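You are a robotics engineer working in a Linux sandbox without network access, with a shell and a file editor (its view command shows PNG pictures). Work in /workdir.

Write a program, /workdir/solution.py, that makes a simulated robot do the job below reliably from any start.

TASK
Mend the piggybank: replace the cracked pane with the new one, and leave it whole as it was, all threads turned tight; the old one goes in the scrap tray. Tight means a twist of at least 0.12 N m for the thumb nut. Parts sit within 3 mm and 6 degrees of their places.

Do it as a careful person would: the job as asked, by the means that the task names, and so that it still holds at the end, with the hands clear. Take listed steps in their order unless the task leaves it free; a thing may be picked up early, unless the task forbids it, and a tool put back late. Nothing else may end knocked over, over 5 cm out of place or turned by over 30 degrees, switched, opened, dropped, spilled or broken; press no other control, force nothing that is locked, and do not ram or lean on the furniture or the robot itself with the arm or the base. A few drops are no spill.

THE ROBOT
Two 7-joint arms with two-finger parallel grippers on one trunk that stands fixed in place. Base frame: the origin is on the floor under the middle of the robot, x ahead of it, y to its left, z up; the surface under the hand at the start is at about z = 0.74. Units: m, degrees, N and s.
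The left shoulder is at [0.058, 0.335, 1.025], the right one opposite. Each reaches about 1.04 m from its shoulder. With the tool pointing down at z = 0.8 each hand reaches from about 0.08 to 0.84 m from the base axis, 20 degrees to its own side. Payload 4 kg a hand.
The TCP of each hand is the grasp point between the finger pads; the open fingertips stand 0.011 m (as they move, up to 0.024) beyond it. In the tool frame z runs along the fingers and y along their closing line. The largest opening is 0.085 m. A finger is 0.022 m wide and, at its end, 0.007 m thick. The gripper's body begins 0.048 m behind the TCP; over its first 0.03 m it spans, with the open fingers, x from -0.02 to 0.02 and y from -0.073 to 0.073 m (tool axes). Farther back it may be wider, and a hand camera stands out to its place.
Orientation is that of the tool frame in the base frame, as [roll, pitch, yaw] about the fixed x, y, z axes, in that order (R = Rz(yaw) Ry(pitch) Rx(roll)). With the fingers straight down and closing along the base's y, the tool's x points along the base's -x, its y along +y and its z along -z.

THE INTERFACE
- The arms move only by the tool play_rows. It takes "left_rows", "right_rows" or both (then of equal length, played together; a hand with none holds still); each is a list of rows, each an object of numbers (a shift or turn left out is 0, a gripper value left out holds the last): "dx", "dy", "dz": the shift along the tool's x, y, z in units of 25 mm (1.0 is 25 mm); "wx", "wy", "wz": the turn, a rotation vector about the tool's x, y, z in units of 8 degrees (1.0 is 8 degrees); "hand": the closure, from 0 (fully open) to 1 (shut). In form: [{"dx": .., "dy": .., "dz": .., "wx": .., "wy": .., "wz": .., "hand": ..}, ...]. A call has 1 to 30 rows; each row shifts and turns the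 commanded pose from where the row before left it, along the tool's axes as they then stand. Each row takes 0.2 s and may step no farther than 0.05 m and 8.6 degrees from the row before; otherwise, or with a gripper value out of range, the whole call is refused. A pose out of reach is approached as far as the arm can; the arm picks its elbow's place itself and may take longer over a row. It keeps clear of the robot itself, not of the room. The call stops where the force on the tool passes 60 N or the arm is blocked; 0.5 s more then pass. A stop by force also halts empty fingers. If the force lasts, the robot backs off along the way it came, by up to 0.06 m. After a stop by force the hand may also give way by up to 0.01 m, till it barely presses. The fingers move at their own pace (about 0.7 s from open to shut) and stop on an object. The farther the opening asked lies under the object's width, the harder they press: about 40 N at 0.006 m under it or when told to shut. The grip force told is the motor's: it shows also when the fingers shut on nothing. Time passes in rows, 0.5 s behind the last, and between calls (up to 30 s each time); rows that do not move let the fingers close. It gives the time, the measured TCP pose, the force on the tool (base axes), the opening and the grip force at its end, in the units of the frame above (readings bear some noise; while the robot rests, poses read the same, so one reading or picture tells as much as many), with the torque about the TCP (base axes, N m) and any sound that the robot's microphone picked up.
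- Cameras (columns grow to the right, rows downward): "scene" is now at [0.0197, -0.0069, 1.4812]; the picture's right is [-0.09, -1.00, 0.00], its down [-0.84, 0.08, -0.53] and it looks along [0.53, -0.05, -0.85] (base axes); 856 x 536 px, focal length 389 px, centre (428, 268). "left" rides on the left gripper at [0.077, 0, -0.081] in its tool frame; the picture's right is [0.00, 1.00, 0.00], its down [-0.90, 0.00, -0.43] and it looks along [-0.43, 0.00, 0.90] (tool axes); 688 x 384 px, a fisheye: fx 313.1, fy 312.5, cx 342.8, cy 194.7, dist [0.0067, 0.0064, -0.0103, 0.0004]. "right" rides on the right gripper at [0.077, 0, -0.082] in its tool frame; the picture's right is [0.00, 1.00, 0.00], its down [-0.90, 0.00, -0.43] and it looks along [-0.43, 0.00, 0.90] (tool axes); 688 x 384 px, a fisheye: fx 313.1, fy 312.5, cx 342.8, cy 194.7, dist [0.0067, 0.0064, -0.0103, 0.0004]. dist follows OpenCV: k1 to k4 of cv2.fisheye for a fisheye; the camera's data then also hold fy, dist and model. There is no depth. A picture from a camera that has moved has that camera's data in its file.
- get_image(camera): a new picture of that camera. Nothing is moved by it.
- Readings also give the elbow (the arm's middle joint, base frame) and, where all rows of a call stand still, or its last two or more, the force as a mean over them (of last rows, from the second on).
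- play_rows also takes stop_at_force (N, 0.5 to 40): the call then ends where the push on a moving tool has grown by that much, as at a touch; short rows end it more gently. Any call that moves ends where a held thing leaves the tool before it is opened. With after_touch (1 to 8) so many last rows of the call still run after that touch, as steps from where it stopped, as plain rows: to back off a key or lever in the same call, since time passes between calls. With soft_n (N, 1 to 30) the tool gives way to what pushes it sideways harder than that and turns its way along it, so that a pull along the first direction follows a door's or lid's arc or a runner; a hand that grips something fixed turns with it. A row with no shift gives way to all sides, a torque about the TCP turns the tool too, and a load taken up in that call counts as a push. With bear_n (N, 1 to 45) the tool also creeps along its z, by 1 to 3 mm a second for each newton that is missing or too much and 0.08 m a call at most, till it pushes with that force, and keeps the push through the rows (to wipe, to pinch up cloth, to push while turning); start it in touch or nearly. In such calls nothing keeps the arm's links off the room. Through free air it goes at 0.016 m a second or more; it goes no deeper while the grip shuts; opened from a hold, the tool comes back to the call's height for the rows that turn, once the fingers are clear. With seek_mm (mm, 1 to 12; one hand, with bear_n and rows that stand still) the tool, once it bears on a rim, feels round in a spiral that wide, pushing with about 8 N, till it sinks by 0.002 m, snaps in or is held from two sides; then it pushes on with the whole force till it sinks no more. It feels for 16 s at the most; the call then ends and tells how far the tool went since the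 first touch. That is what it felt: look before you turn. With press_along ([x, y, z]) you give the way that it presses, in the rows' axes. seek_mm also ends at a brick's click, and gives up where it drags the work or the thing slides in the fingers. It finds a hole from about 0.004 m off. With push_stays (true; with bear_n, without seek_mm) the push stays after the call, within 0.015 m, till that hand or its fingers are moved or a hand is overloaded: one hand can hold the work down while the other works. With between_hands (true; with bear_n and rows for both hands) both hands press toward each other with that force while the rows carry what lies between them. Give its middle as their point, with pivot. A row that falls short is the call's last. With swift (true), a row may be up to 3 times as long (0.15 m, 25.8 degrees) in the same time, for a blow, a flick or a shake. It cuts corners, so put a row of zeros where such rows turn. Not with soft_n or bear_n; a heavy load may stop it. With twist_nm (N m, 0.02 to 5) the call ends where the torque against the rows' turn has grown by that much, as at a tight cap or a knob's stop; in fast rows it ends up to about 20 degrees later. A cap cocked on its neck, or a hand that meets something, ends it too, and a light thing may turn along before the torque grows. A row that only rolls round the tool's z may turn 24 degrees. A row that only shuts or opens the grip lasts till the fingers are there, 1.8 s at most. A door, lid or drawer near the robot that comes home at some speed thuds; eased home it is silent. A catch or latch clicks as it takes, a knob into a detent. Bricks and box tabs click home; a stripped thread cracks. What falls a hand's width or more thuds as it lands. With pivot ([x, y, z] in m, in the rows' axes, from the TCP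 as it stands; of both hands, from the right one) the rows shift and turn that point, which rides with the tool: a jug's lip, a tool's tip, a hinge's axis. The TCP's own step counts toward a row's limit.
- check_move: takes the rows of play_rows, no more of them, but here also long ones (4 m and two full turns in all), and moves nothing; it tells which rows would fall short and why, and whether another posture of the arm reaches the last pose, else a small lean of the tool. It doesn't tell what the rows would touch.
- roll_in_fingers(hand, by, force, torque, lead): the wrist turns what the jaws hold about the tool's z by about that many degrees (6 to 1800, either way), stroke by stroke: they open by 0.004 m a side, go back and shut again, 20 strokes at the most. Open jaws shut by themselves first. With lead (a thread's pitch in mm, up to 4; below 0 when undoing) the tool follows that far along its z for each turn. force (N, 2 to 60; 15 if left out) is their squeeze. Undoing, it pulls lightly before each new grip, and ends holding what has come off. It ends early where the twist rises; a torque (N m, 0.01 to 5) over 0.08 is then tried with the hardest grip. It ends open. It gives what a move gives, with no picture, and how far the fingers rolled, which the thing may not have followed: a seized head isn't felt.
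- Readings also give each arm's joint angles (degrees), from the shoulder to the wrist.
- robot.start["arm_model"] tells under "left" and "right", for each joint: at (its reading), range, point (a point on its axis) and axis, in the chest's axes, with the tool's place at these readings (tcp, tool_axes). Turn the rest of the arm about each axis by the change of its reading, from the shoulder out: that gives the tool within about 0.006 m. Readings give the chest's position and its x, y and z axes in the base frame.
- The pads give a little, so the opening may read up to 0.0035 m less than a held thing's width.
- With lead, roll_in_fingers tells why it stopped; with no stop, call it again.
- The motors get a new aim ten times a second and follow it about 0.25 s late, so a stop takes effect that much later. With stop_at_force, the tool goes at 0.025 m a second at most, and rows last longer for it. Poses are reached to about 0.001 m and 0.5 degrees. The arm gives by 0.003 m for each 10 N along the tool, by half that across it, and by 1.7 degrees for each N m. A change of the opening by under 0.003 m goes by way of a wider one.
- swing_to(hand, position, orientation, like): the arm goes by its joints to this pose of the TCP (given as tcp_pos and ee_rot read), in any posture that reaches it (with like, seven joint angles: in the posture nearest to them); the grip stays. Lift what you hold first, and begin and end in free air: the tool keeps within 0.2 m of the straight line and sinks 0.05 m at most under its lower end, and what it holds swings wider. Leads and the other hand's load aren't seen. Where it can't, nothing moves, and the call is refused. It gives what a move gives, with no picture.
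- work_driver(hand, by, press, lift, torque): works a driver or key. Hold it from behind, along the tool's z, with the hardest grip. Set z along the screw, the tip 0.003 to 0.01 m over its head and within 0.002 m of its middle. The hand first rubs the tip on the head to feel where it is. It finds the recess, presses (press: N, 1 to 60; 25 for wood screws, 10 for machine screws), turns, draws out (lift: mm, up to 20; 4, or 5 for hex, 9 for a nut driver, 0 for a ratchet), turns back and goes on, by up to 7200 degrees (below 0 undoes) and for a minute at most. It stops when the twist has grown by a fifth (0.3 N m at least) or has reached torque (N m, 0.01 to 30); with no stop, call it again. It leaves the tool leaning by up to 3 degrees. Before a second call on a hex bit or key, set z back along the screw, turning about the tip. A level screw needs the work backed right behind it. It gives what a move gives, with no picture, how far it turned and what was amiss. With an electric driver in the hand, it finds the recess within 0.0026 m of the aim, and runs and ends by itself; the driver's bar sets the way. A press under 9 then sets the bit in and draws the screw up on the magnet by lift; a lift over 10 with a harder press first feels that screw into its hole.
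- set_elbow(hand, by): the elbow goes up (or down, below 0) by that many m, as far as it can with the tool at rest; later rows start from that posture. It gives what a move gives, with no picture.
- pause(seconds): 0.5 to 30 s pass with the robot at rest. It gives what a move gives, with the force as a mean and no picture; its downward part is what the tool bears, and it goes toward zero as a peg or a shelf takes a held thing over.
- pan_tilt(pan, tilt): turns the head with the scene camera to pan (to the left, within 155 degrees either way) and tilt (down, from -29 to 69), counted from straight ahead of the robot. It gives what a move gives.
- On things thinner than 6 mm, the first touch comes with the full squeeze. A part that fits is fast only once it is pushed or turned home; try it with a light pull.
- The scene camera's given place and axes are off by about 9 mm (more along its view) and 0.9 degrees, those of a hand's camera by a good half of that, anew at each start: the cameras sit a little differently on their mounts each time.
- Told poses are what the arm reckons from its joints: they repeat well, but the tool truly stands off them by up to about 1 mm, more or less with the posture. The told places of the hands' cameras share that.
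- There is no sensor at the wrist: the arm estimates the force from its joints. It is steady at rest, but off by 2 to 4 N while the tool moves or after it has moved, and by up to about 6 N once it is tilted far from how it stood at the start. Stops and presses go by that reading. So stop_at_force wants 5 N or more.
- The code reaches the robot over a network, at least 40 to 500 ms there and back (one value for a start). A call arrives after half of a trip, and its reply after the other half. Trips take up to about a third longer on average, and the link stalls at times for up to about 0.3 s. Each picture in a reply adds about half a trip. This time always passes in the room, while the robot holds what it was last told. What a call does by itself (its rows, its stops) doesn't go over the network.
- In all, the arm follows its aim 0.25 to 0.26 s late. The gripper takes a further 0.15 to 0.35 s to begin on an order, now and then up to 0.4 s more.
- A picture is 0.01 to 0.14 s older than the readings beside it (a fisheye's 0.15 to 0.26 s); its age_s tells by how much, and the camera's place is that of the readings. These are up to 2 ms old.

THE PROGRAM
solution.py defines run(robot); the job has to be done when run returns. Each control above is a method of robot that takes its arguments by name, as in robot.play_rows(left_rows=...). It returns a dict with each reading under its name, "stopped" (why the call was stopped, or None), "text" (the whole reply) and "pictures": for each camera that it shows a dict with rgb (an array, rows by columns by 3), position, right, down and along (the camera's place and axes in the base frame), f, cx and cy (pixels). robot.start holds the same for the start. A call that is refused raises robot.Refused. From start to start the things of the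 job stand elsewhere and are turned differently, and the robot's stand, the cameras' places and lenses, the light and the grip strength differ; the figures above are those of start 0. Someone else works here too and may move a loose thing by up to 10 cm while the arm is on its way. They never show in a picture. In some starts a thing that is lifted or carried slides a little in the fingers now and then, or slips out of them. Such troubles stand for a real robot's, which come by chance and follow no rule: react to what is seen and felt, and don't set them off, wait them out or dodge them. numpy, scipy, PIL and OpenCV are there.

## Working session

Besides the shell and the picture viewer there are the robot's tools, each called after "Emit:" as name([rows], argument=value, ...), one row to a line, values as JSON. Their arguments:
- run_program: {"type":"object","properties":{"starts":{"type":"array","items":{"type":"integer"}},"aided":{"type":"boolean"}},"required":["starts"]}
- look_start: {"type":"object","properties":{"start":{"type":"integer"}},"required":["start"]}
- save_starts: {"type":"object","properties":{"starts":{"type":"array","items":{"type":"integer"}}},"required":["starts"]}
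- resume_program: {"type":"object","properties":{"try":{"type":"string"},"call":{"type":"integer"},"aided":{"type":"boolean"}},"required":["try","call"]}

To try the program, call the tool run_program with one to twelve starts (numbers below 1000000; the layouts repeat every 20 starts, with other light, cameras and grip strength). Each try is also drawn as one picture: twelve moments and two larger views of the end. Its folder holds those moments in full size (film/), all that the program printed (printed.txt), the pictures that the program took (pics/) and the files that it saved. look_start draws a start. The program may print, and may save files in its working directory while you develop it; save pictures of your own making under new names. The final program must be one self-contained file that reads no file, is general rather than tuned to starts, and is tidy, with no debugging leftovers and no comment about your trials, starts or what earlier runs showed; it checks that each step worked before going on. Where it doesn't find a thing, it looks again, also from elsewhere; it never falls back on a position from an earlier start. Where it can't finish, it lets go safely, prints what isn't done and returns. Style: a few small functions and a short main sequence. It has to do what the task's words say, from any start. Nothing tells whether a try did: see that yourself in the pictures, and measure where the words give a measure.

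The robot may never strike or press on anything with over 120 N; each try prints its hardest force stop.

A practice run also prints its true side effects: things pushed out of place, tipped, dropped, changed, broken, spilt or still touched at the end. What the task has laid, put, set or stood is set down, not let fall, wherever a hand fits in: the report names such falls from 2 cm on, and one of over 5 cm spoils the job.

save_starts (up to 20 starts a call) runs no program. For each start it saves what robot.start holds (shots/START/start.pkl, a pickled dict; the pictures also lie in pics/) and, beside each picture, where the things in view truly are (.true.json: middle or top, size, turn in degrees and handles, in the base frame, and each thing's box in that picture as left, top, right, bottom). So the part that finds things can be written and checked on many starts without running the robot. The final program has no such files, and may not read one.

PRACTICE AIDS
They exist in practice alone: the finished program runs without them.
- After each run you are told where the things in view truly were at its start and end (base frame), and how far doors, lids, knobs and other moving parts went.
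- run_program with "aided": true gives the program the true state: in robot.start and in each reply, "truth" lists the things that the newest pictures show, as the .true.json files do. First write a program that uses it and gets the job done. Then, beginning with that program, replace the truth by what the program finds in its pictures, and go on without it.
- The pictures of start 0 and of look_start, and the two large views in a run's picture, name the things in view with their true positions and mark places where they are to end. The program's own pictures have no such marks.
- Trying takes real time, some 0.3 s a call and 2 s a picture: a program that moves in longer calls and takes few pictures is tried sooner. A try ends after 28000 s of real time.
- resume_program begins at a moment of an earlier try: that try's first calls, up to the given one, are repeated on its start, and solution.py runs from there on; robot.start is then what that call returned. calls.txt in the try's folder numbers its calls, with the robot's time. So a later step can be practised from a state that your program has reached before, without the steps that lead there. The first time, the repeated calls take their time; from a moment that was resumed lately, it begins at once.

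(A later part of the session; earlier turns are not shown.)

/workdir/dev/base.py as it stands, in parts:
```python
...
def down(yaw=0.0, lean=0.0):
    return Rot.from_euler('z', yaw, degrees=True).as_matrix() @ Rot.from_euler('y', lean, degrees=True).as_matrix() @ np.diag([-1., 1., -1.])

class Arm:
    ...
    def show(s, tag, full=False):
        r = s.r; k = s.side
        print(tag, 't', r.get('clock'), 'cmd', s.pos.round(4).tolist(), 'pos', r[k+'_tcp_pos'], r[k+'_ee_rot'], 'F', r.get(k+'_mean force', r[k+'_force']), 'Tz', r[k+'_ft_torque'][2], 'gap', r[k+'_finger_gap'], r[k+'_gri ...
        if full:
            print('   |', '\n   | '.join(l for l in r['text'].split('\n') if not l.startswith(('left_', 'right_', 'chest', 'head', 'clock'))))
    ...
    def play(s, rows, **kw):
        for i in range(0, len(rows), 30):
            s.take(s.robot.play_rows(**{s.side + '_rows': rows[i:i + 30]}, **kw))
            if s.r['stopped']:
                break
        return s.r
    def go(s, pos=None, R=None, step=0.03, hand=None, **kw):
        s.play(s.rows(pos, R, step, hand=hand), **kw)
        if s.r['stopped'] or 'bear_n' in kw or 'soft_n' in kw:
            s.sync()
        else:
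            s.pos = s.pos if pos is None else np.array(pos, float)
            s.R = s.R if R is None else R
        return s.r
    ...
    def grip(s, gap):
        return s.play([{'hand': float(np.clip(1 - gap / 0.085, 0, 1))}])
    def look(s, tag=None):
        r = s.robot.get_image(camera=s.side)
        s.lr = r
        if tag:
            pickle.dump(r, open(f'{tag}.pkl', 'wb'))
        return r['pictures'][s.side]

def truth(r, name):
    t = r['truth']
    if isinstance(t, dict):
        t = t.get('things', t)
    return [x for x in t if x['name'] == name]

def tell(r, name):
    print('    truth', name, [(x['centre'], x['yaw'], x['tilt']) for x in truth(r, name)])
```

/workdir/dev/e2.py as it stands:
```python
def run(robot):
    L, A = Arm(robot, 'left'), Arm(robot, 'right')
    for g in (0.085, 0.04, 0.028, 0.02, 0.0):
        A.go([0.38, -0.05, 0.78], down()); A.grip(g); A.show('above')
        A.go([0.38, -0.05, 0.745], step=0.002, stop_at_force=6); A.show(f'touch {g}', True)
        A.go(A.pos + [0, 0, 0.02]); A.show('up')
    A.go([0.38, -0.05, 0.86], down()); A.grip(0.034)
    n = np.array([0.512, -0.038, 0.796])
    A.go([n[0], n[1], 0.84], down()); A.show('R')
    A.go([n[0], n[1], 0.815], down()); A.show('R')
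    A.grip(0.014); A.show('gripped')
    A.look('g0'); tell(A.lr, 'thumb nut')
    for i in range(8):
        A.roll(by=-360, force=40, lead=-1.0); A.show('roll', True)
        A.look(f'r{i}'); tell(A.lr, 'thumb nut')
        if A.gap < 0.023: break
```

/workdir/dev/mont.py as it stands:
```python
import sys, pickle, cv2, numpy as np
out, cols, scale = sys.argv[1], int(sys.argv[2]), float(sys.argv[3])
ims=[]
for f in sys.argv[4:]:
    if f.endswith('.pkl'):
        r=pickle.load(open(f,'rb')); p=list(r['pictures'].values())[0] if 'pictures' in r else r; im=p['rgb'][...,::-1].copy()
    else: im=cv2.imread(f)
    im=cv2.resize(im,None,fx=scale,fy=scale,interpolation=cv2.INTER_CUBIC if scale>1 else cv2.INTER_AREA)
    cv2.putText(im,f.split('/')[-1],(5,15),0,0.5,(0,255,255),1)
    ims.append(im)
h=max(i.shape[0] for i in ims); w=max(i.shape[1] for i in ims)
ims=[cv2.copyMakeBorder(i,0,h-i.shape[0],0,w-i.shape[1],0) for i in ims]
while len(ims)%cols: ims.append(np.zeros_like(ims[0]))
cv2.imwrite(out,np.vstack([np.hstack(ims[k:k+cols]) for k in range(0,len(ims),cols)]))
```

```bash
cd /workdir; d=$(ls -d runs/* | tail -1); ls -l --time-style=full-iso $d solution.py dev/e2.py| cut -c30-; python3 dev/mont.py view/m.png 2 1.4 $d/g0.pkl $d/r0.pkl $d/r5.pkl $d/r6.pkl
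```

```text
 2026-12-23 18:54:47.119836334 +0000 dev/e2.py
 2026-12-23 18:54:47.122786226 +0000 solution.py



840 1970-01-01 00:00:00.000000000 +0000 calls.txt
096 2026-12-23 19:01:10.235067880 +0000 film
116 1970-01-01 00:00:00.000000000 +0000 film.png
508 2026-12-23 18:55:43.294680813 +0000 g0.pkl
096 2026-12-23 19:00:51.262436599 +0000 pics
535 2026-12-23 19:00:51.279623541 +0000 printed.txt
508 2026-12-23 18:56:32.065009077 +0000 r0.pkl
508 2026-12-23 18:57:22.210835484 +0000 r1.pkl
508 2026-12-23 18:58:12.033493260 +0000 r2.pkl
508 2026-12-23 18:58:55.569190649 +0000 r3.pkl
508 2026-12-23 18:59:38.992956988 +0000 r4.pkl
508 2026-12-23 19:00:24.988593816 +0000 r5.pkl
508 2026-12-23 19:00:51.279623541 +0000 r6.pkl
006 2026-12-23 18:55:11.729974487 +0000 solution.py
```

View /workdir/view/m.png

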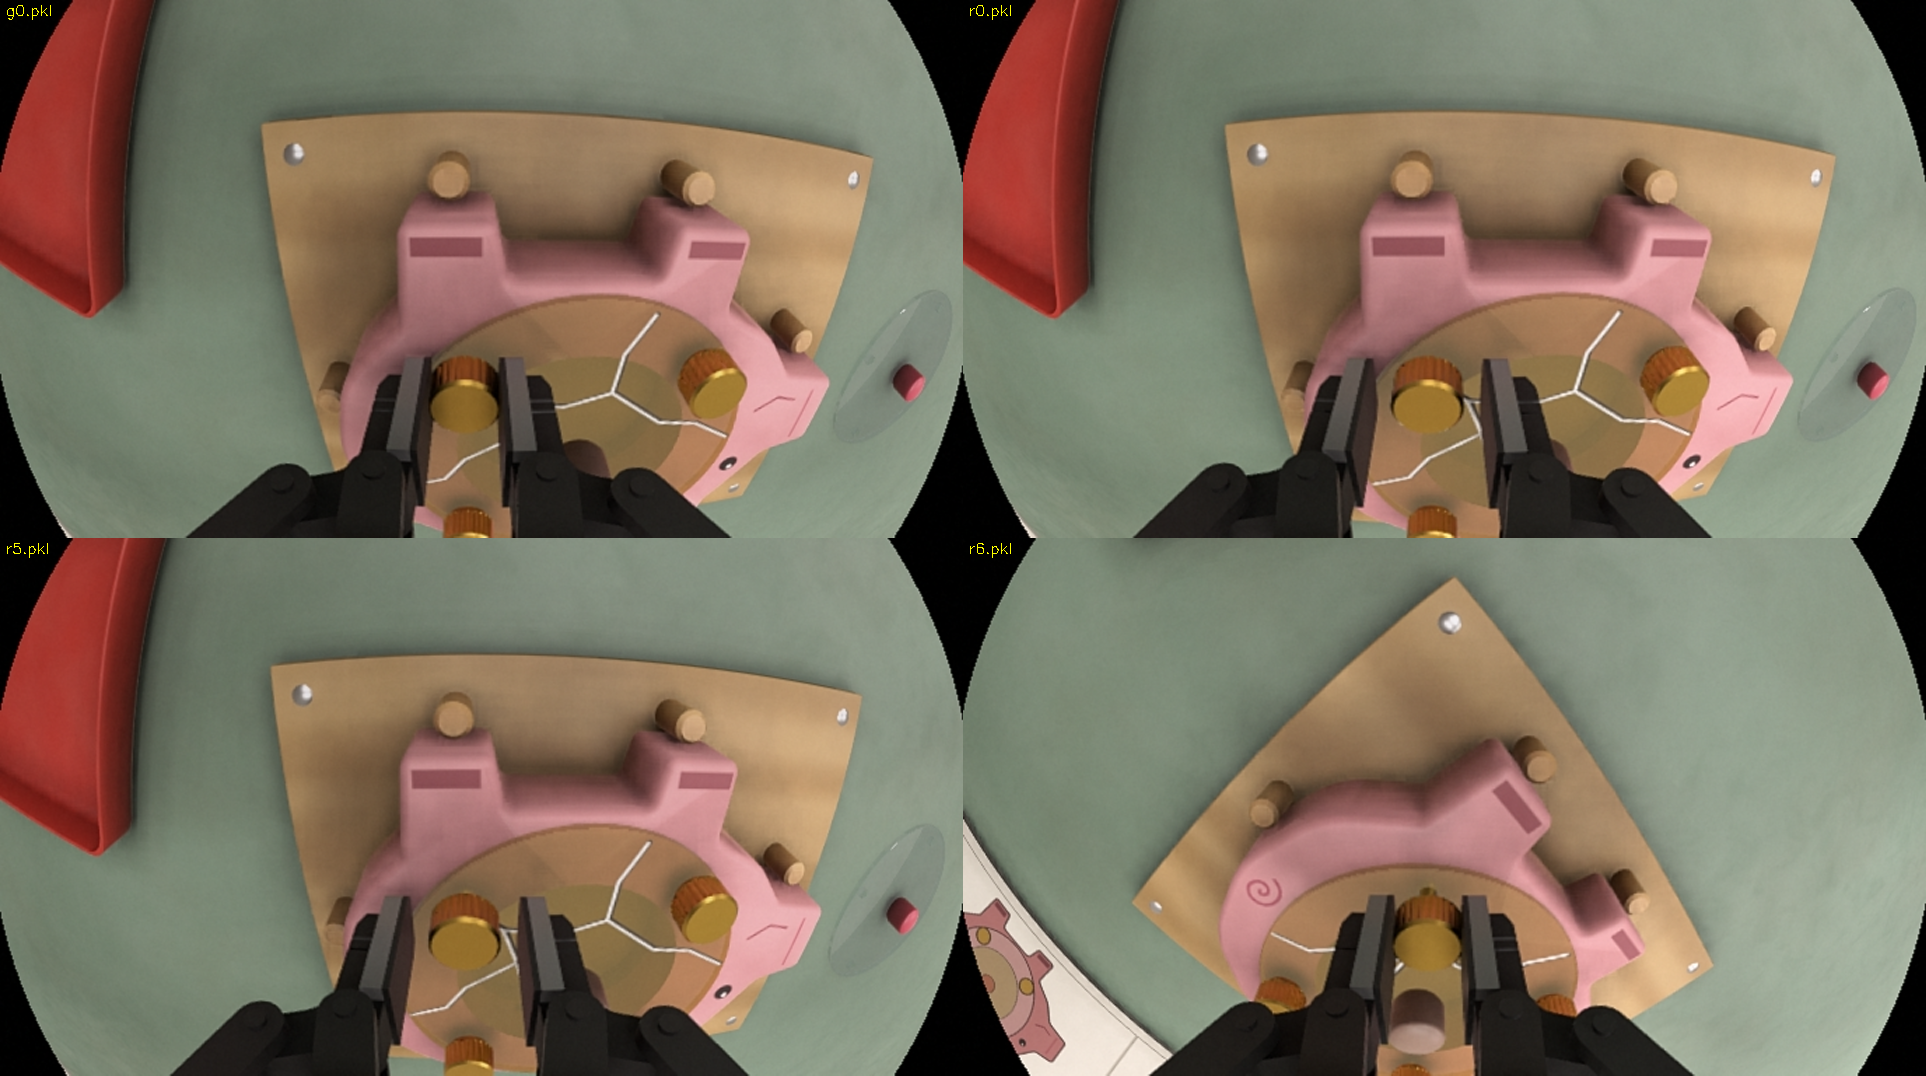

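```bash
cd /workdir && cat > dev/e3.py <<'EOF'
def H(g): return {'hand': float(1 - g / 0.085)}
def nut(A, n):
    r = A.robot.get_image(camera=A.side)
    t = min(truth(r, 'thumb nut'), key=lambda x: np.linalg.norm(np.array(x['centre'])[:2] - n[:2]))
    print('      nut', t['centre'], t['yaw'], t['tilt'], t['foot_top_z'], 'pig', [(x['centre'], x['yaw'], x['tilt']) for x in truth(r, 'piggy bank')])
    return r
def run(robot):
    L, A = Arm(robot, 'left'), Arm(robot, 'right')
    c = np.array(truth(robot.start, 'cracked pane')[0]['centre'])
    n = c + [-0.038, -0.038, 0]
    A.go([n[0], n[1], 0.86], down(-130), hand=0.6); A.show('above')
    A.go([n[0], n[1], 0.815], down(-130)); A.show('R')
    z = 0.815
    for i in range(14):
        A.play([{'hand': 1.0}]); A.show('grip')
        A.play([{'wz': -180/8/8, 'dz': -0.0004/8/0.025}] * 8 + [{}] * 2); A.show(f'turned {i}')
        z += 0.0004
        if i in (0, 9, 10, 11, 12, 13):
            nut(A, n)
        if i >= 9:
            A.play([{'dz': -0.003/0.025}, {}, {}, {}]); A.show('  pull')
            pickle.dump(nut(A, n), open(f'pull{i}.pkl', 'wb'))
            A.play([{'dz': 0.003/0.025}, {}, {}]); A.show('  back')
        if i == 13: break
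        A.play([H(0.028)] + [{'wz': 180/8/8}] * 8); A.show('back')
    A.pos = np.array([n[0], n[1], z]); A.R = down(50)
    A.go([n[0], n[1], 0.84], down()); A.show('lift')
    A.look('lifted'); nut(A, n)
    A.go([0.40, -0.04, 0.84]); 
    A.go([0.40, -0.04, 0.775]); A.show('low')
    A.go([0.40, -0.04, 0.76], step=0.002, stop_at_force=6); A.show('down')
    A.grip(0.04); A.go([0.40, -0.04, 0.84]); A.look('parked'); nut(A, np.array([0.40, -0.04, 0]))
    A.go([n[0]+0.03, n[1]-0.03, 0.84]); A.look('stud')
    A.go([n[0]-0.06, n[1], 0.83], down(0, -35)); A.look('stud2'); A.show('lean')
EOF
cat dev/base.py dev/e3.py > solution.py
```

```text
(no output)
```

Emit:
run_program(starts=[0,10], aided=true)

```text
start 0: the program ran to its end; ended at 144 s after 78 calls; force stops 0; side effects: none; picture: runs/004_start0/film.png
truly, at the start (base frame, m): new pane middle [0.576, 0.256, 0.752], turned 116.0 degrees; thumb nut middle [0.588, -0.038, 0.796], turned -90.0 degrees; thumb nut middle [0.588, 0.038, 0.796], turned -90.0 degrees; thumb nut middle [0.512, 0.038, 0.796], turned -90.0 degrees; thumb nut middle [0.512, -0.038, 0.796], turned -90.0 degrees; cracked pane middle [0.55, 0.0, 0.797], turned -90.0 degrees; pig scrap top [0.409, -0.257, 0.744], turned -111.0 degrees; scrap tray middle [0.409, -0.257, 0.754], turned -111.0 degrees; piggy bank middle [0.552, 0.015, 0.773], turned -90.0 degrees
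truly, at the end (base frame, m): new pane middle [0.576, 0.256, 0.752], turned 116.0 degrees; thumb nut middle [0.589, -0.037, 0.796], turned -90.0 degrees; thumb nut middle [0.588, 0.039, 0.796], turned -90.0 degrees; thumb nut middle [0.512, 0.039, 0.796], turned -90.0 degrees; thumb nut middle [0.401, -0.039, 0.747], turned -157.0 degrees; cracked pane middle [0.55, 0.001, 0.797], turned -90.0 degrees; pig scrap top [0.409, -0.257, 0.744], turned -111.0 degrees; piggy bank middle [0.552, 0.015, 0.773], turned -90.0 degrees; scrap tray middle [0.409, -0.257, 0.754], turned -111.0 degrees; leaflet middle [0.88, -0.063, 0.873], turned -99.0 degrees
.01 gap 0.0184 39.7 j7 150.0 stop None
      nut [0.512, -0.039, 0.802] 72.0 0 [0.794, 0.809] pig [([0.552, 0.014, 0.773], -89.0, 0)]
  pull t 118.2 cmd [0.512, -0.038, 0.815] pos [0.5121, -0.0382, 0.828] [-179.9, 0.2, -130.2] F [-0.84, -0.22, -2.37] Tz -0.01 gap 0.0184 39.5 j7 150.2 stop None
      nut [0.512, -0.039, 0.805] 72.0 0 [0.797, 0.812] pig [([0.552, 0.014, 0.773], -89.0, 0)]
  back t 119.6 cmd [0.512, -0.038, 0.815] pos [0.5122, -0.0381, 0.8252] [-179.9, 0.2, -130.2] F [-0.46, -0.49, -1.49] Tz 0.15 gap 0.0184 40.0 j7 150.1 stop None
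back t 123.1 cmd [0.512, -0.038, 0.815] pos [0.511, -0.0377, 0.8254] [-180.0, -0.3, 49.8] F [-0.9, -0.4, -1.6] Tz -0.01 gap 0.0275 0.0 j7 46.5 stop None
grip t 124.5 cmd [0.512, -0.038, 0.815] pos [0.5117, -0.0378, 0.8253] [179.9, -0.3, 49.9] F [-0.59, -1.1, -1.55] Tz 0.02 gap 0.0184 39.9 j7 46.4 stop None
turned 13 t 127.6 cmd [0.512, -0.038, 0.815] pos [0.5128, -0.0388, 0.8266] [-180.0, 0.1, -130.1] F [-0.41, -1.02, -1.69] Tz 0.09 gap 0.0184 39.5 j7 150.5 stop None
      nut [0.513, -0.038, 0.802] -108.0 1 [0.794, 0.81] pig [([0.553, 0.015, 0.773], -89.0, 0)]
  pull t 129.2 cmd [0.512, -0.038, 0.815] pos [0.5118, -0.0378, 0.8288] [179.9, 0.1, -130.1] F [-0.58, 0.31, -2.01] Tz 0.05 gap 0.0184 39.6 j7 150.5 stop None
      nut [0.512, -0.037, 0.805] -108.0 1 [0.797, 0.812] pig [([0.552, 0.015, 0.773], -89.0, 0)]
  back t 130.5 cmd [0.512, -0.038, 0.815] pos [0.512, -0.0377, 0.8258] [179.9, 0.1, -130.1] F [-0.85, -1.31, -2.73] Tz -0.11 gap 0.0184 39.9 j7 150.4 stop None
lift t 132.5 cmd [0.512, -0.038, 0.84] pos [0.5124, -0.0376, 0.8464] [-179.9, -0.2, 179.9] F [-0.2, -1.0, -3.1] Tz 0.03 gap 0.0184 39.7 j7 103.9 stop None
      nut [0.513, -0.038, 0.821] -158.0 1 [0.813, 0.828] pig [([0.552, 0.015, 0.773], -90.0, 0)]
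low t 135.5 cmd [0.4, -0.04, 0.775] pos [0.3997, -0.0397, 0.7806] [-179.9, 0.0, -180.0] F [-0.3, -1.4, -2.1] Tz 0.04 gap 0.0184 39.7 j7 82.0 stop None
down t 137.6 cmd [0.3998, -0.0393, 0.7731] pos [0.3998, -0.0393, 0.7731] [-179.9, 0.0, -180.0] F [-1.8, -1.9, -1.7] Tz 0.07 gap 0.0184 39.6 j7 81.7 stop stopped in row 7 (right hand): the force on the tool changed by as much as was asked; the commanded pose now lies on the row's line, as far along as the tool got
      nut [0.401, -0.039, 0.747] -157.0 0 [0.74, 0.755] pig [([0.552, 0.015, 0.773], -90.0, 0)]
lean t 143.9 cmd [0.452, -0.038, 0.83] pos [0.452, -0.0389, 0.8296] [179.7, 35.3, 179.7] F [-0.2, -3.5, -2.7] Tz 0.17 gap 0.0397 0.1 j7 45.2 stop None

start 10: the program ran to its end; ended at 167 s after 78 calls; force stops 0; side effects: none; picture: runs/004_start10/film.png
truly, at the start (base frame, m): new pane middle [0.532, 0.187, 0.752], turned 108.0 degrees; thumb nut middle [0.638, -0.088, 0.796], turned -90.0 degrees; thumb nut middle [0.638, -0.012, 0.796], turned -90.0 degrees; thumb nut middle [0.562, -0.012, 0.796], turned -90.0 degrees; thumb nut middle [0.562, -0.088, 0.796], turned -90.0 degrees; cracked pane middle [0.6, -0.05, 0.797], turned -90.0 degrees; pig scrap top [0.62, -0.348, 0.744], turned -91.0 degrees; scrap tray middle [0.62, -0.348, 0.754], turned -91.0 degrees; piggy bank middle [0.602, -0.035, 0.773], turned -90.0 degrees; leaflet middle [0.822, 0.076, 0.873], turned -85.0 degrees
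truly, at the end (base frame, m): new pane middle [0.532, 0.187, 0.752], turned 108.0 degrees; thumb nut middle [0.639, -0.088, 0.796], turned -90.0 degrees; thumb nut middle [0.638, -0.011, 0.796], turned -90.0 degrees; thumb nut middle [0.562, -0.012, 0.796], turned -90.0 degrees; thumb nut middle [0.4, -0.04, 0.747], turned -157.0 degrees; cracked pane middle [0.6, -0.05, 0.797], turned -90.0 degrees; pig scrap top [0.62, -0.348, 0.744], turned -91.0 degrees; piggy bank middle [0.602, -0.035, 0.773], turned -90.0 degrees; scrap tray middle [0.62, -0.348, 0.754], turned -91.0 degrees; leaflet middle [0.822, 0.076, 0.873], turned -85.0 degrees
0.04 gap 0.0183 34.8 j7 158.5 stop None
      nut [0.562, -0.089, 0.802] 72.0 1 [0.795, 0.81] pig [([0.602, -0.036, 0.773], -89.0, 0)]
  pull t 134.4 cmd [0.562, -0.088, 0.815] pos [0.5616, -0.0882, 0.8286] [180.0, 0.0, -130.0] F [0.33, 0.2, -1.59] Tz -0.06 gap 0.0183 34.4 j7 158.5 stop None
      nut [0.562, -0.088, 0.805] 72.0 0 [0.797, 0.813] pig [([0.602, -0.036, 0.773], -90.0, 0)]
  back t 136.3 cmd [0.562, -0.088, 0.815] pos [0.5615, -0.0883, 0.8254] [180.0, 0.0, -130.0] F [-0.23, -0.73, -0.8] Tz -0.03 gap 0.0183 35.2 j7 158.5 stop None
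back t 139.8 cmd [0.562, -0.088, 0.815] pos [0.5618, -0.0875, 0.8264] [-179.8, 0.0, 49.7] F [-0.2, -1.3, -0.9] Tz -0.04 gap 0.0276 0.0 j7 47.7 stop None
grip t 141.5 cmd [0.562, -0.088, 0.815] pos [0.5613, -0.088, 0.8258] [-179.8, 0.2, 50.0] F [0.28, -1.15, -0.89] Tz -0.03 gap 0.0183 35.5 j7 47.9 stop None
turned 13 t 144.9 cmd [0.562, -0.088, 0.815] pos [0.5624, -0.0889, 0.8261] [-179.8, 0.2, -130.0] F [0.25, -0.81, -0.71] Tz -0.05 gap 0.0183 34.8 j7 158.5 stop None
      nut [0.562, -0.088, 0.801] -107.0 0 [0.794, 0.809] pig [([0.602, -0.035, 0.773], -89.0, 0)]
  pull t 147.1 cmd [0.562, -0.088, 0.815] pos [0.5618, -0.0884, 0.8297] [180.0, 0.2, -130.0] F [0.91, -1.03, -1.16] Tz -0.16 gap 0.0183 35.1 j7 158.6 stop None
      nut [0.562, -0.088, 0.805] -107.0 0 [0.797, 0.812] pig [([0.602, -0.035, 0.773], -90.0, 0)]
  back t 149.0 cmd [0.562, -0.088, 0.815] pos [0.5618, -0.0885, 0.8264] [180.0, 0.2, -130.0] F [1.37, -0.11, -0.04] Tz -0.05 gap 0.0183 34.5 j7 158.5 stop None
lift t 151.2 cmd [0.562, -0.088, 0.84] pos [0.5616, -0.0882, 0.8467] [-179.9, 0.0, -180.0] F [1.0, -0.7, -2.4] Tz -0.14 gap 0.0183 35.1 j7 110.7 stop None
      nut [0.562, -0.088, 0.822] -157.0 0 [0.814, 0.829] pig [([0.602, -0.035, 0.773], -90.0, 0)]
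low t 155.9 cmd [0.4, -0.04, 0.775] pos [0.3994, -0.0402, 0.7807] [-179.9, -0.1, -179.8] F [-0.3, -0.8, 0.7] Tz 0.01 gap 0.0183 35.1 j7 79.5 stop None
down t 158.2 cmd [0.3997, -0.0397, 0.7721] pos [0.3997, -0.0397, 0.7721] [-180.0, -0.1, -179.9] F [0.8, -1.5, 0.0] Tz 0.02 gap 0.0183 34.6 j7 79.3 stop stopped in row 8 (right hand): the force on the tool changed by as much as was asked; the commanded pose now lies on the row's line, as far along as the tool got
      nut [0.4, -0.04, 0.747] -157.0 0 [0.74, 0.755] pig [([0.602, -0.035, 0.773], -90.0, 0)]
lean t 166.8 cmd [0.502, -0.088, 0.83] pos [0.5024, -0.0887, 0.8304] [179.8, 35.0, 179.6] F [1.4, -0.9, -1.6] Tz 0.05 gap 0.0396 0.0 j7 55.8 stop None
```

```bash
cd /workdir; for d in $(ls -d runs/* | tail -2); do ls -l --time-style=full-iso $d/solution.py $d/printed.txt; done; cat $(ls -d runs/* | tail -2 | head -1)/printed.txt | grep -v "joints allow" | sed 's/cmd \[[^]]*\]//'
```

```text
-rw-r--r-- 1 agent agent 10289 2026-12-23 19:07:12.564494987 +0000 runs/004_start0/printed.txt
-rw-r--r-- 1 agent agent  4999 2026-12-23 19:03:11.438973171 +0000 runs/004_start0/solution.py
-rw-r--r-- 1 agent agent 10282 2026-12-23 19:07:50.112454844 +0000 runs/004_start10/printed.txt
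-rw-r--r-- 1 agent agent  4999 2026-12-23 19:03:11.052729775 +0000 runs/004_start10/solution.py
above t 4.0  pos [0.5117, -0.0383, 0.859] [179.8, 0.1, 49.8] F [-1.6, -0.6, -1.7] Tz 0.02 gap 0.0344 0.0 j7 0.5 stop None
R t 5.0  pos [0.5116, -0.0382, 0.8145] [179.8, 0.1, 49.9] F [-1.7, -1.3, -1.2] Tz 0.09 gap 0.0344 0.0 j7 -0.6 stop None
grip t 6.4  pos [0.5114, -0.0381, 0.8147] [179.8, 0.1, 50.0] F [-1.92, 0.13, -1.84] Tz 0.03 gap 0.02 39.6 j7 -0.6 stop None
turned 0 t 10.2  pos [0.5118, -0.0385, 0.815] [179.8, 0.0, -130.1] F [-2.2, -2.43, -1.44] Tz 0.03 gap 0.02 39.8 j7 149.7 stop None
      nut [0.512, -0.039, 0.797] 89.0 0 [0.789, 0.804] pig [([0.552, 0.014, 0.773], -90.0, 0)]
back t 13.7  pos [0.512, -0.0377, 0.8154] [-179.7, -0.1, 49.9] F [0.0, -1.0, -1.5] Tz -0.01 gap 0.0275 0.1 j7 45.7 stop None
grip t 14.9  pos [0.5121, -0.0377, 0.8152] [180.0, 0.2, 49.8] F [-0.02, -1.94, -2.03] Tz 0.1 gap 0.02 39.8 j7 45.0 stop None
turned 1 t 18.9  pos [0.5123, -0.0385, 0.8158] [180.0, 0.3, -130.1] F [-0.93, -2.2, -1.3] Tz 0.07 gap 0.0195 40.0 j7 149.6 stop None
back t 23.0  pos [0.5114, -0.0377, 0.8164] [179.9, -0.1, 49.9] F [-0.1, -0.9, -2.3] Tz 0.0 gap 0.0275 0.1 j7 45.5 stop None
grip t 24.2  pos [0.5114, -0.0379, 0.8163] [179.9, -0.1, 49.9] F [-0.19, -0.79, -2.37] Tz 0.02 gap 0.0195 39.4 j7 45.5 stop None
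turned 2 t 27.4  pos [0.5124, -0.0381, 0.8167] [180.0, 0.2, -130.3] F [0.07, -2.64, -1.36] Tz 0.01 gap 0.0195 39.8 j7 149.5 stop None
back t 30.8  pos [0.5121, -0.0374, 0.8176] [-180.0, -0.2, 49.9] F [-1.0, -1.3, -1.7] Tz -0.05 gap 0.0275 0.0 j7 45.7 stop None
grip t 32.0  pos [0.5119, -0.0379, 0.8174] [180.0, -0.2, 50.1] F [-0.37, -0.65, -0.37] Tz -0.03 gap 0.0195 39.3 j7 45.8 stop None
turned 3 t 35.2  pos [0.5122, -0.0381, 0.8182] [180.0, 0.2, -130.0] F [-0.27, -2.42, -1.76] Tz -0.01 gap 0.0195 39.5 j7 149.7 stop None
back t 38.5  pos [0.512, -0.0375, 0.8178] [-180.0, 0.0, 49.9] F [-1.0, -1.8, -1.6] Tz -0.06 gap 0.0285 0.1 j7 45.7 stop None
grip t 39.8  pos [0.5121, -0.038, 0.8179] [179.9, 0.0, 50.0] F [-0.33, -1.52, -1.17] Tz 0.1 gap 0.0195 40.0 j7 45.6 stop None
turned 4 t 43.0  pos [0.5122, -0.0381, 0.8183] [179.9, 0.2, -130.1] F [-0.6, -2.37, -2.21] Tz -0.02 gap 0.0184 39.6 j7 149.8 stop None
back t 46.6  pos [0.5126, -0.0381, 0.8194] [180.0, -0.3, 49.8] F [-1.0, 0.5, -2.1] Tz 0.15 gap 0.0275 0.0 j7 46.0 stop None
grip t 47.8  pos [0.5123, -0.0372, 0.8191] [180.0, -0.3, 49.9] F [-1.0, 0.61, -2.05] Tz 0.11 gap 0.0184 39.8 j7 46.0 stop None
turned 5 t 51.0  pos [0.512, -0.0385, 0.8197] [179.9, 0.2, -129.9] F [-5.48, -3.3, -1.97] Tz 0.1 gap 0.0184 40.1 j7 150.0 stop None
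back t 54.8  pos [0.5123, -0.0382, 0.8206] [180.0, -0.3, 49.7] F [-2.1, -1.7, -1.7] Tz 0.07 gap 0.0275 0.1 j7 45.9 stop None
grip t 56.0  pos [0.5117, -0.0382, 0.8199] [-180.0, -0.2, 49.9] F [-2.17, -0.78, -1.41] Tz -0.02 gap 0.0184 40.4 j7 46.0 stop None
turned 6 t 59.2  pos [0.5126, -0.0385, 0.8205] [179.9, 0.1, -130.3] F [-1.86, -1.37, -0.83] Tz 0.09 gap 0.0184 39.7 j7 149.9 stop None
back t 62.6  pos [0.5125, -0.0379, 0.8204] [180.0, -0.2, 49.5] F [0.0, -1.2, -3.1] Tz 0.01 gap 0.0275 0.1 j7 45.7 stop None
grip t 63.8  pos [0.5125, -0.038, 0.8203] [179.9, -0.2, 50.2] F [-0.44, -0.37, -2.6] Tz -0.03 gap 0.0184 39.5 j7 46.1 stop None
turned 7 t 67.0  pos [0.5119, -0.039, 0.8206] [179.9, 0.1, -129.8] F [-5.11, -2.75, -1.09] Tz 0.02 gap 0.0184 39.6 j7 150.2 stop None
back t 70.6  pos [0.5117, -0.0372, 0.8206] [-179.7, 0.0, 49.5] F [-0.2, -0.8, -2.3] Tz 0.06 gap 0.0275 0.0 j7 45.5 stop None
grip t 72.0  pos [0.5116, -0.0385, 0.8217] [179.9, -0.4, 50.1] F [-0.99, -1.46, -1.69] Tz 0.05 gap 0.0184 39.8 j7 46.1 stop None
turned 8 t 75.2  pos [0.5127, -0.0388, 0.8223] [-180.0, 0.2, -130.1] F [-0.16, -1.94, -1.42] Tz -0.04 gap 0.0184 40.1 j7 150.0 stop None
back t 79.3  pos [0.5123, -0.0392, 0.8219] [179.9, -0.2, 50.2] F [0.7, -0.9, -0.8] Tz -0.14 gap 0.0275 0.0 j7 46.4 stop None
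grip t 80.7  pos [0.5122, -0.0388, 0.8222] [180.0, -0.3, 49.7] F [-0.34, -1.46, -1.69] Tz -0.14 gap 0.0184 40.0 j7 45.9 stop None
turned 9 t 83.8  pos [0.5125, -0.0399, 0.8228] [180.0, 0.2, -129.9] F [-4.74, -2.36, -2.12] Tz -0.03 gap 0.0184 40.0 j7 150.3 stop None
      nut [0.513, -0.039, 0.8] -107.0 0 [0.793, 0.808] pig [([0.553, 0.014, 0.773], -89.0, 0)]
  pull t 85.4  pos [0.5126, -0.0388, 0.8247] [-179.9, 0.0, -130.2] F [-1.78, -1.18, -5.57] Tz -0.07 gap 0.0184 39.9 j7 150.2 stop None
      nut [0.513, -0.038, 0.802] -108.0 1 [0.795, 0.81] pig [([0.553, 0.015, 0.774], -89.0, 1)]
  back t 86.7  pos [0.5121, -0.0388, 0.8227] [-180.0, 0.3, -130.1] F [-1.0, -1.16, -3.59] Tz -0.13 gap 0.0184 39.9 j7 149.9 stop None
back t 89.9  pos [0.512, -0.0382, 0.8235] [179.9, -0.3, 49.6] F [-1.6, -2.1, -3.2] Tz -0.01 gap 0.0275 0.0 j7 45.9 stop None
grip t 91.3  pos [0.512, -0.0383, 0.8236] [179.9, -0.3, 49.8] F [-1.43, -1.37, -2.39] Tz 0.0 gap 0.0184 40.3 j7 45.9 stop None
turned 10 t 94.5  pos [0.5127, -0.0392, 0.8241] [179.9, 0.1, -130.2] F [-1.92, -4.22, -2.06] Tz -0.01 gap 0.0184 39.8 j7 150.3 stop None
      nut [0.512, -0.04, 0.801] 72.0 0 [0.793, 0.808] pig [([0.552, 0.013, 0.773], -89.0, 0)]
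  pull t 96.0  pos [0.5124, -0.039, 0.8256] [179.8, 0.0, -130.1] F [-1.51, -0.95, -7.21] Tz 0.04 gap 0.0184 39.9 j7 150.5 stop None
      nut [0.512, -0.04, 0.802] 72.0 0 [0.795, 0.81] pig [([0.552, 0.013, 0.774], -89.0, 1)]
  back t 98.2  pos [0.5119, -0.0385, 0.8243] [179.9, 0.3, -130.2] F [-0.38, -3.13, -4.62] Tz 0.07 gap 0.0184 39.9 j7 150.1 stop None
back t 101.6  pos [0.5121, -0.0376, 0.8237] [-179.7, -0.2, 49.7] F [-0.3, -1.8, -2.6] Tz -0.1 gap 0.0275 0.1 j7 46.3 stop None
grip t 102.8  pos [0.512, -0.0374, 0.8234] [-180.0, 0.2, 49.8] F [-1.43, -0.9, -2.29] Tz -0.11 gap 0.0184 39.4 j7 45.9 stop None
turned 11 t 106.1  pos [0.5124, -0.0381, 0.824] [-179.9, 0.2, -130.1] F [-2.19, -3.32, -1.96] Tz 0.03 gap 0.0184 39.8 j7 150.1 stop None
      nut [0.513, -0.037, 0.801] -108.0 0 [0.794, 0.809] pig [([0.553, 0.016, 0.773], -89.0, 0)]
  pull t 107.6  pos [0.5116, -0.038, 0.8261] [-180.0, 0.0, -130.0] F [-0.33, -1.94, -6.16] Tz -0.02 gap 0.0184 39.4 j7 150.3 stop None
      nut [0.513, -0.037, 0.803] -108.0 1 [0.796, 0.811] pig [([0.552, 0.016, 0.774], -89.0, 1)]
  back t 108.9  pos [0.5113, -0.0382, 0.8241] [-180.0, 0.3, -130.1] F [-1.39, -1.61, -4.24] Tz -0.01 gap 0.0184 40.1 j7 150.0 stop None
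back t 112.3  pos [0.5117, -0.0377, 0.8247] [180.0, 0.1, 49.6] F [-0.4, -0.2, -1.6] Tz 0.09 gap 0.0275 0.0 j7 45.8 stop None
grip t 113.5  pos [0.5115, -0.0375, 0.8244] [180.0, 0.1, 49.7] F [-1.76, -1.5, -1.09] Tz 0.05 gap 0.0184 39.6 j7 45.7 stop None
turned 12 t 116.7  pos [0.5122, -0.0381, 0.8252] [-179.8, 0.2, -130.2] F [-1.23, -1.25, -0.77] Tz 0.01 gap 0.0184 39.7 j7 150.0 stop None
      nut [0.512, -0.039, 0.802] 72.0 0 [0.794, 0.809] pig [([0.552, 0.014, 0.773], -89.0, 0)]
  pull t 118.2  pos [0.5121, -0.0382, 0.828] [-179.9, 0.2, -130.2] F [-0.84, -0.22, -2.37] Tz -0.01 gap 0.0184 39.5 j7 150.2 stop None
      nut [0.512, -0.039, 0.805] 72.0 0 [0.797, 0.812] pig [([0.552, 0.014, 0.773], -89.0, 0)]
  back t 119.6  pos [0.5122, -0.0381, 0.8252] [-179.9, 0.2, -130.2] F [-0.46, -0.49, -1.49] Tz 0.15 gap 0.0184 40.0 j7 150.1 stop None
back t 123.1  pos [0.511, -0.0377, 0.8254] [-180.0, -0.3, 49.8] F [-0.9, -0.4, -1.6] Tz -0.01 gap 0.0275 0.0 j7 46.5 stop None
grip t 124.5  pos [0.5117, -0.0378, 0.8253] [179.9, -0.3, 49.9] F [-0.59, -1.1, -1.55] Tz 0.02 gap 0.0184 39.9 j7 46.4 stop None
turned 13 t 127.6  pos [0.5128, -0.0388, 0.8266] [-180.0, 0.1, -130.1] F [-0.41, -1.02, -1.69] Tz 0.09 gap 0.0184 39.5 j7 150.5 stop None
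      nut [0.513, -0.038, 0.802] -108.0 1 [0.794, 0.81] pig [([0.553, 0.015, 0.773], -89.0, 0)]
  pull t 129.2  pos [0.5118, -0.0378, 0.8288] [179.9, 0.1, -130.1] F [-0.58, 0.31, -2.01] Tz 0.05 gap 0.0184 39.6 j7 150.5 stop None
      nut [0.512, -0.037, 0.805] -108.0 1 [0.797, 0.812] pig [([0.552, 0.015, 0.773], -89.0, 0)]
  back t 130.5  pos [0.512, -0.0377, 0.8258] [179.9, 0.1, -130.1] F [-0.85, -1.31, -2.73] Tz -0.11 gap 0.0184 39.9 j7 150.4 stop None
lift t 132.5  pos [0.5124, -0.0376, 0.8464] [-179.9, -0.2, 179.9] F [-0.2, -1.0, -3.1] Tz 0.03 gap 0.0184 39.7 j7 103.9 stop None
      nut [0.513, -0.038, 0.821] -158.0 1 [0.813, 0.828] pig [([0.552, 0.015, 0.773], -90.0, 0)]
low t 135.5  pos [0.3997, -0.0397, 0.7806] [-179.9, 0.0, -180.0] F [-0.3, -1.4, -2.1] Tz 0.04 gap 0.0184 39.7 j7 82.0 stop None
down t 137.6  pos [0.3998, -0.0393, 0.7731] [-179.9, 0.0, -180.0] F [-1.8, -1.9, -1.7] Tz 0.07 gap 0.0184 39.6 j7 81.7 stop stopped in row 7 (right hand): the force on the tool changed by as much as was asked; the commanded pose now lies on the row's line, as far along as the tool got
      nut [0.401, -0.039, 0.747] -157.0 0 [0.74, 0.755] pig [([0.552, 0.015, 0.773], -90.0, 0)]
lean t 143.9  pos [0.452, -0.0389, 0.8296] [179.7, 35.3, 179.7] F [-0.2, -3.5, -2.7] Tz 0.17 gap 0.0397 0.1 j7 45.2 stop None
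```

```bash
cd /workdir && d=runs/004_start0; python3 dev/mont.py view/m.png 2 1.4 $d/lifted.pkl $d/parked.pkl $d/stud.pkl $d/stud2.pkl; python3 -c "
import pickle
for d in ('runs/004_start0','runs/004_start10'):
  for f in ('pull9','lifted'):
    r=pickle.load(open(f'{d}/{f}.pkl','rb')); print(r.keys(), r['text'][:300])
"
```

```text
dict_keys(['stopped', 'text', 'taken', 'truth', 'pictures']) taken
dict_keys(['stopped', 'text', 'taken', 'truth', 'pictures']) taken
dict_keys(['stopped', 'text', 'taken', 'truth', 'pictures']) taken
dict_keys(['stopped', 'text', 'taken', 'truth', 'pictures']) taken
```

View /workdir/view/m.png

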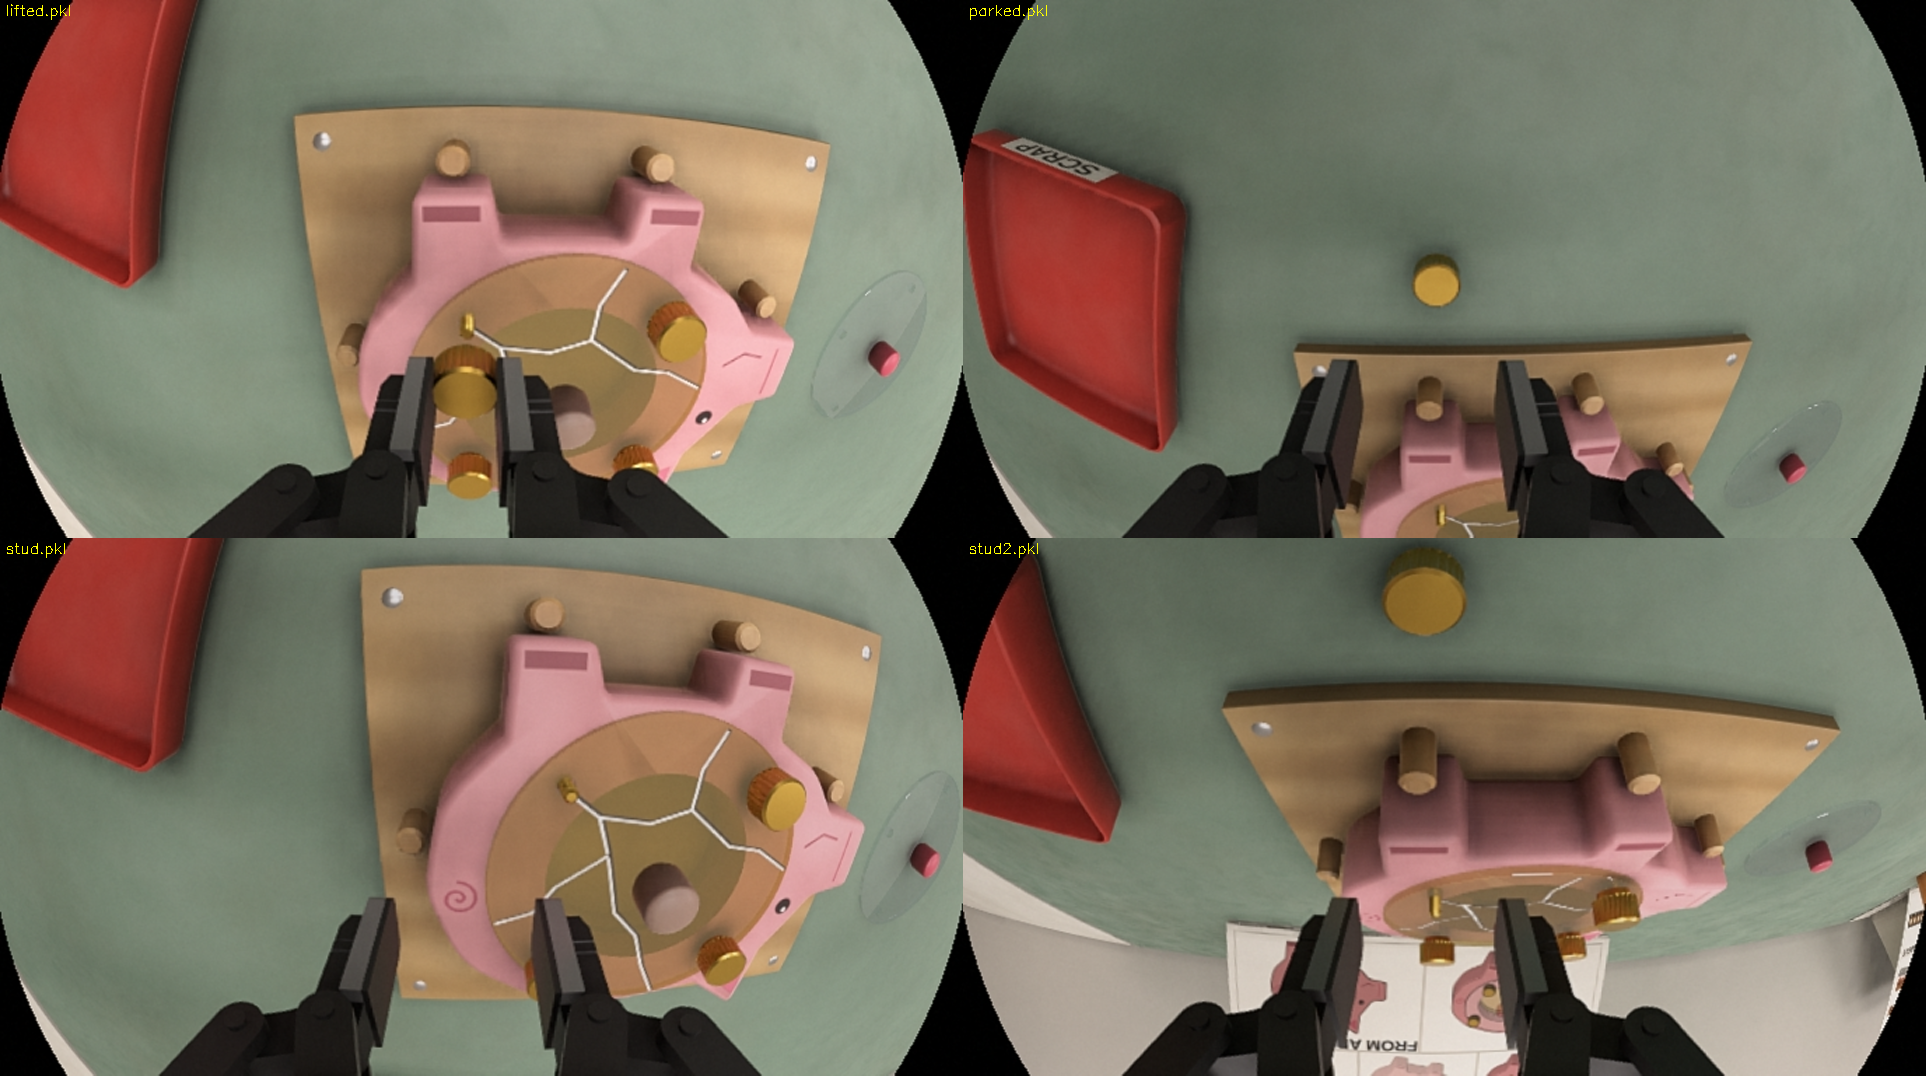

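View /workdir/runs/004_start10/film.png

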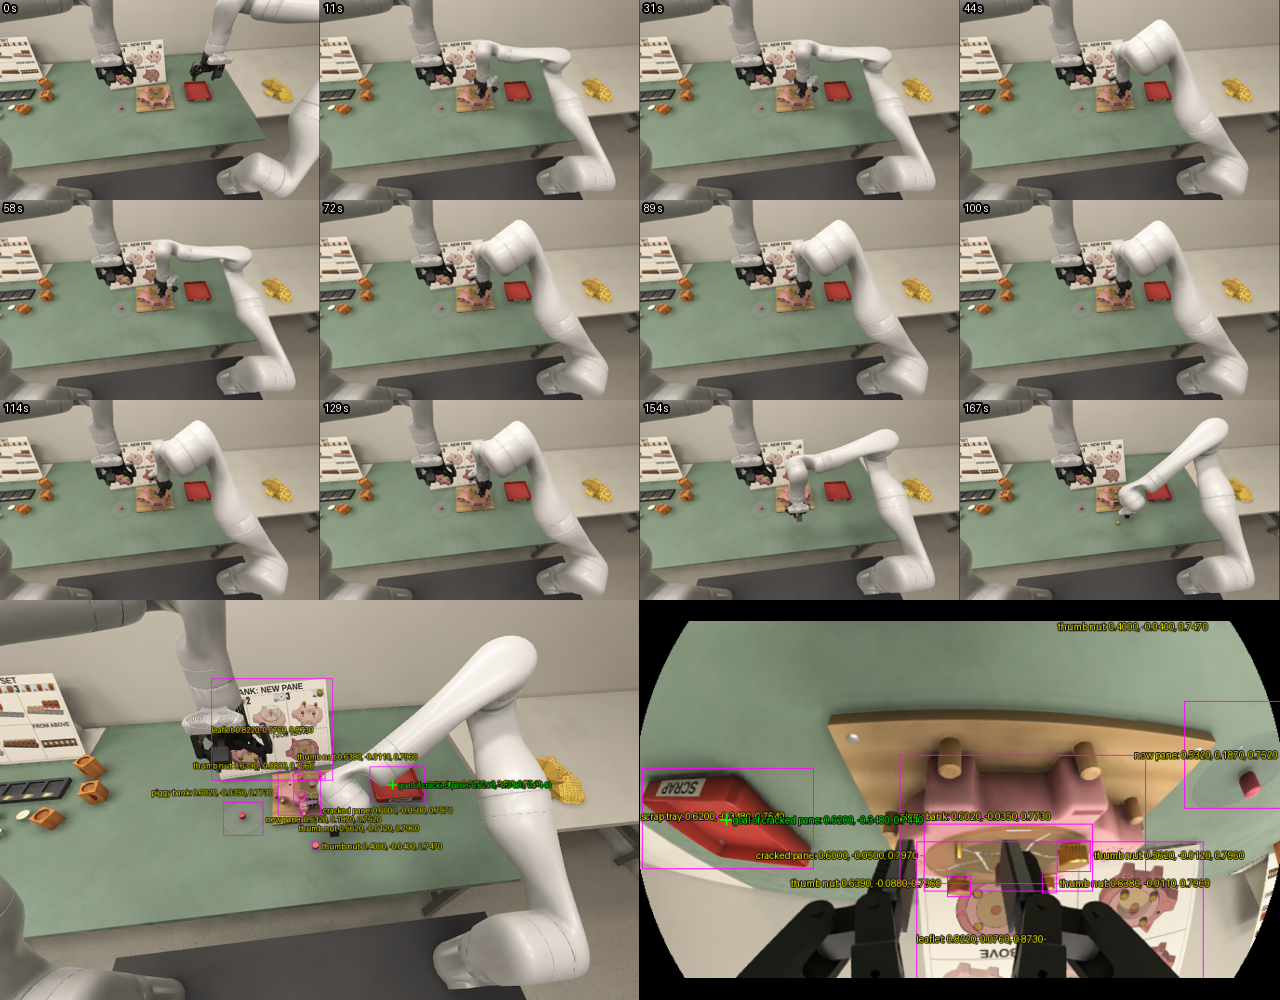

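```bash
cd /workdir && cat > dev/e4.py <<'EOF'
def run(robot):
    L, A = Arm(robot, 'left'), Arm(robot, 'right')
    c = np.array(truth(robot.start, 'cracked pane')[0]['centre'])
    p = np.array(truth(robot.start, 'new pane')[0]['centre'])
    L.go([p[0], max(p[1], c[1] + 0.3), 0.95], down())
    for i, (yaw, z) in enumerate([(0, 0.96), (45, 0.87), (-10, 0.87), (-65, 0.87), (-120, 0.87)]):
        A.go([c[0], c[1], z], down(yaw)); A.play([{}]); A.show('R')
        A.look(f'R{i}')
    A.go([c[0], c[1], 0.89], down(-120))
    for kw, a, n in (({}, -3, 7), ({}, 3, 7), ({'swift': True}, -7, 3), ({'swift': True}, 7, 3)):
        try:
            A.play([{'wz': a}] * n, **kw); A.show(f'roll {kw} {a}'); print(A.r['right_joint angles'])
        except robot.Refused as e:
            print('refused', e)
    A.go([0.45, c[1] - 0.3, 0.95], down())
    for i, (yaw, z) in enumerate([(0, 0.92), (-35, 0.82), (15, 0.82), (65, 0.82), (120, 0.82), (0, 0.79)]):
        L.go([p[0], p[1], z], down(yaw)); L.play([{}]); L.show('L')
        L.look(f'L{i}')
    L.go([p[0], p[1], 0.87], down())
    L.go([c[0], c[1], 0.87], down()); L.look('Lpig'); tell(L.lr, 'leaflet')
EOF
cat dev/base.py dev/e4.py > solution.py
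```

```text
(no output)
```

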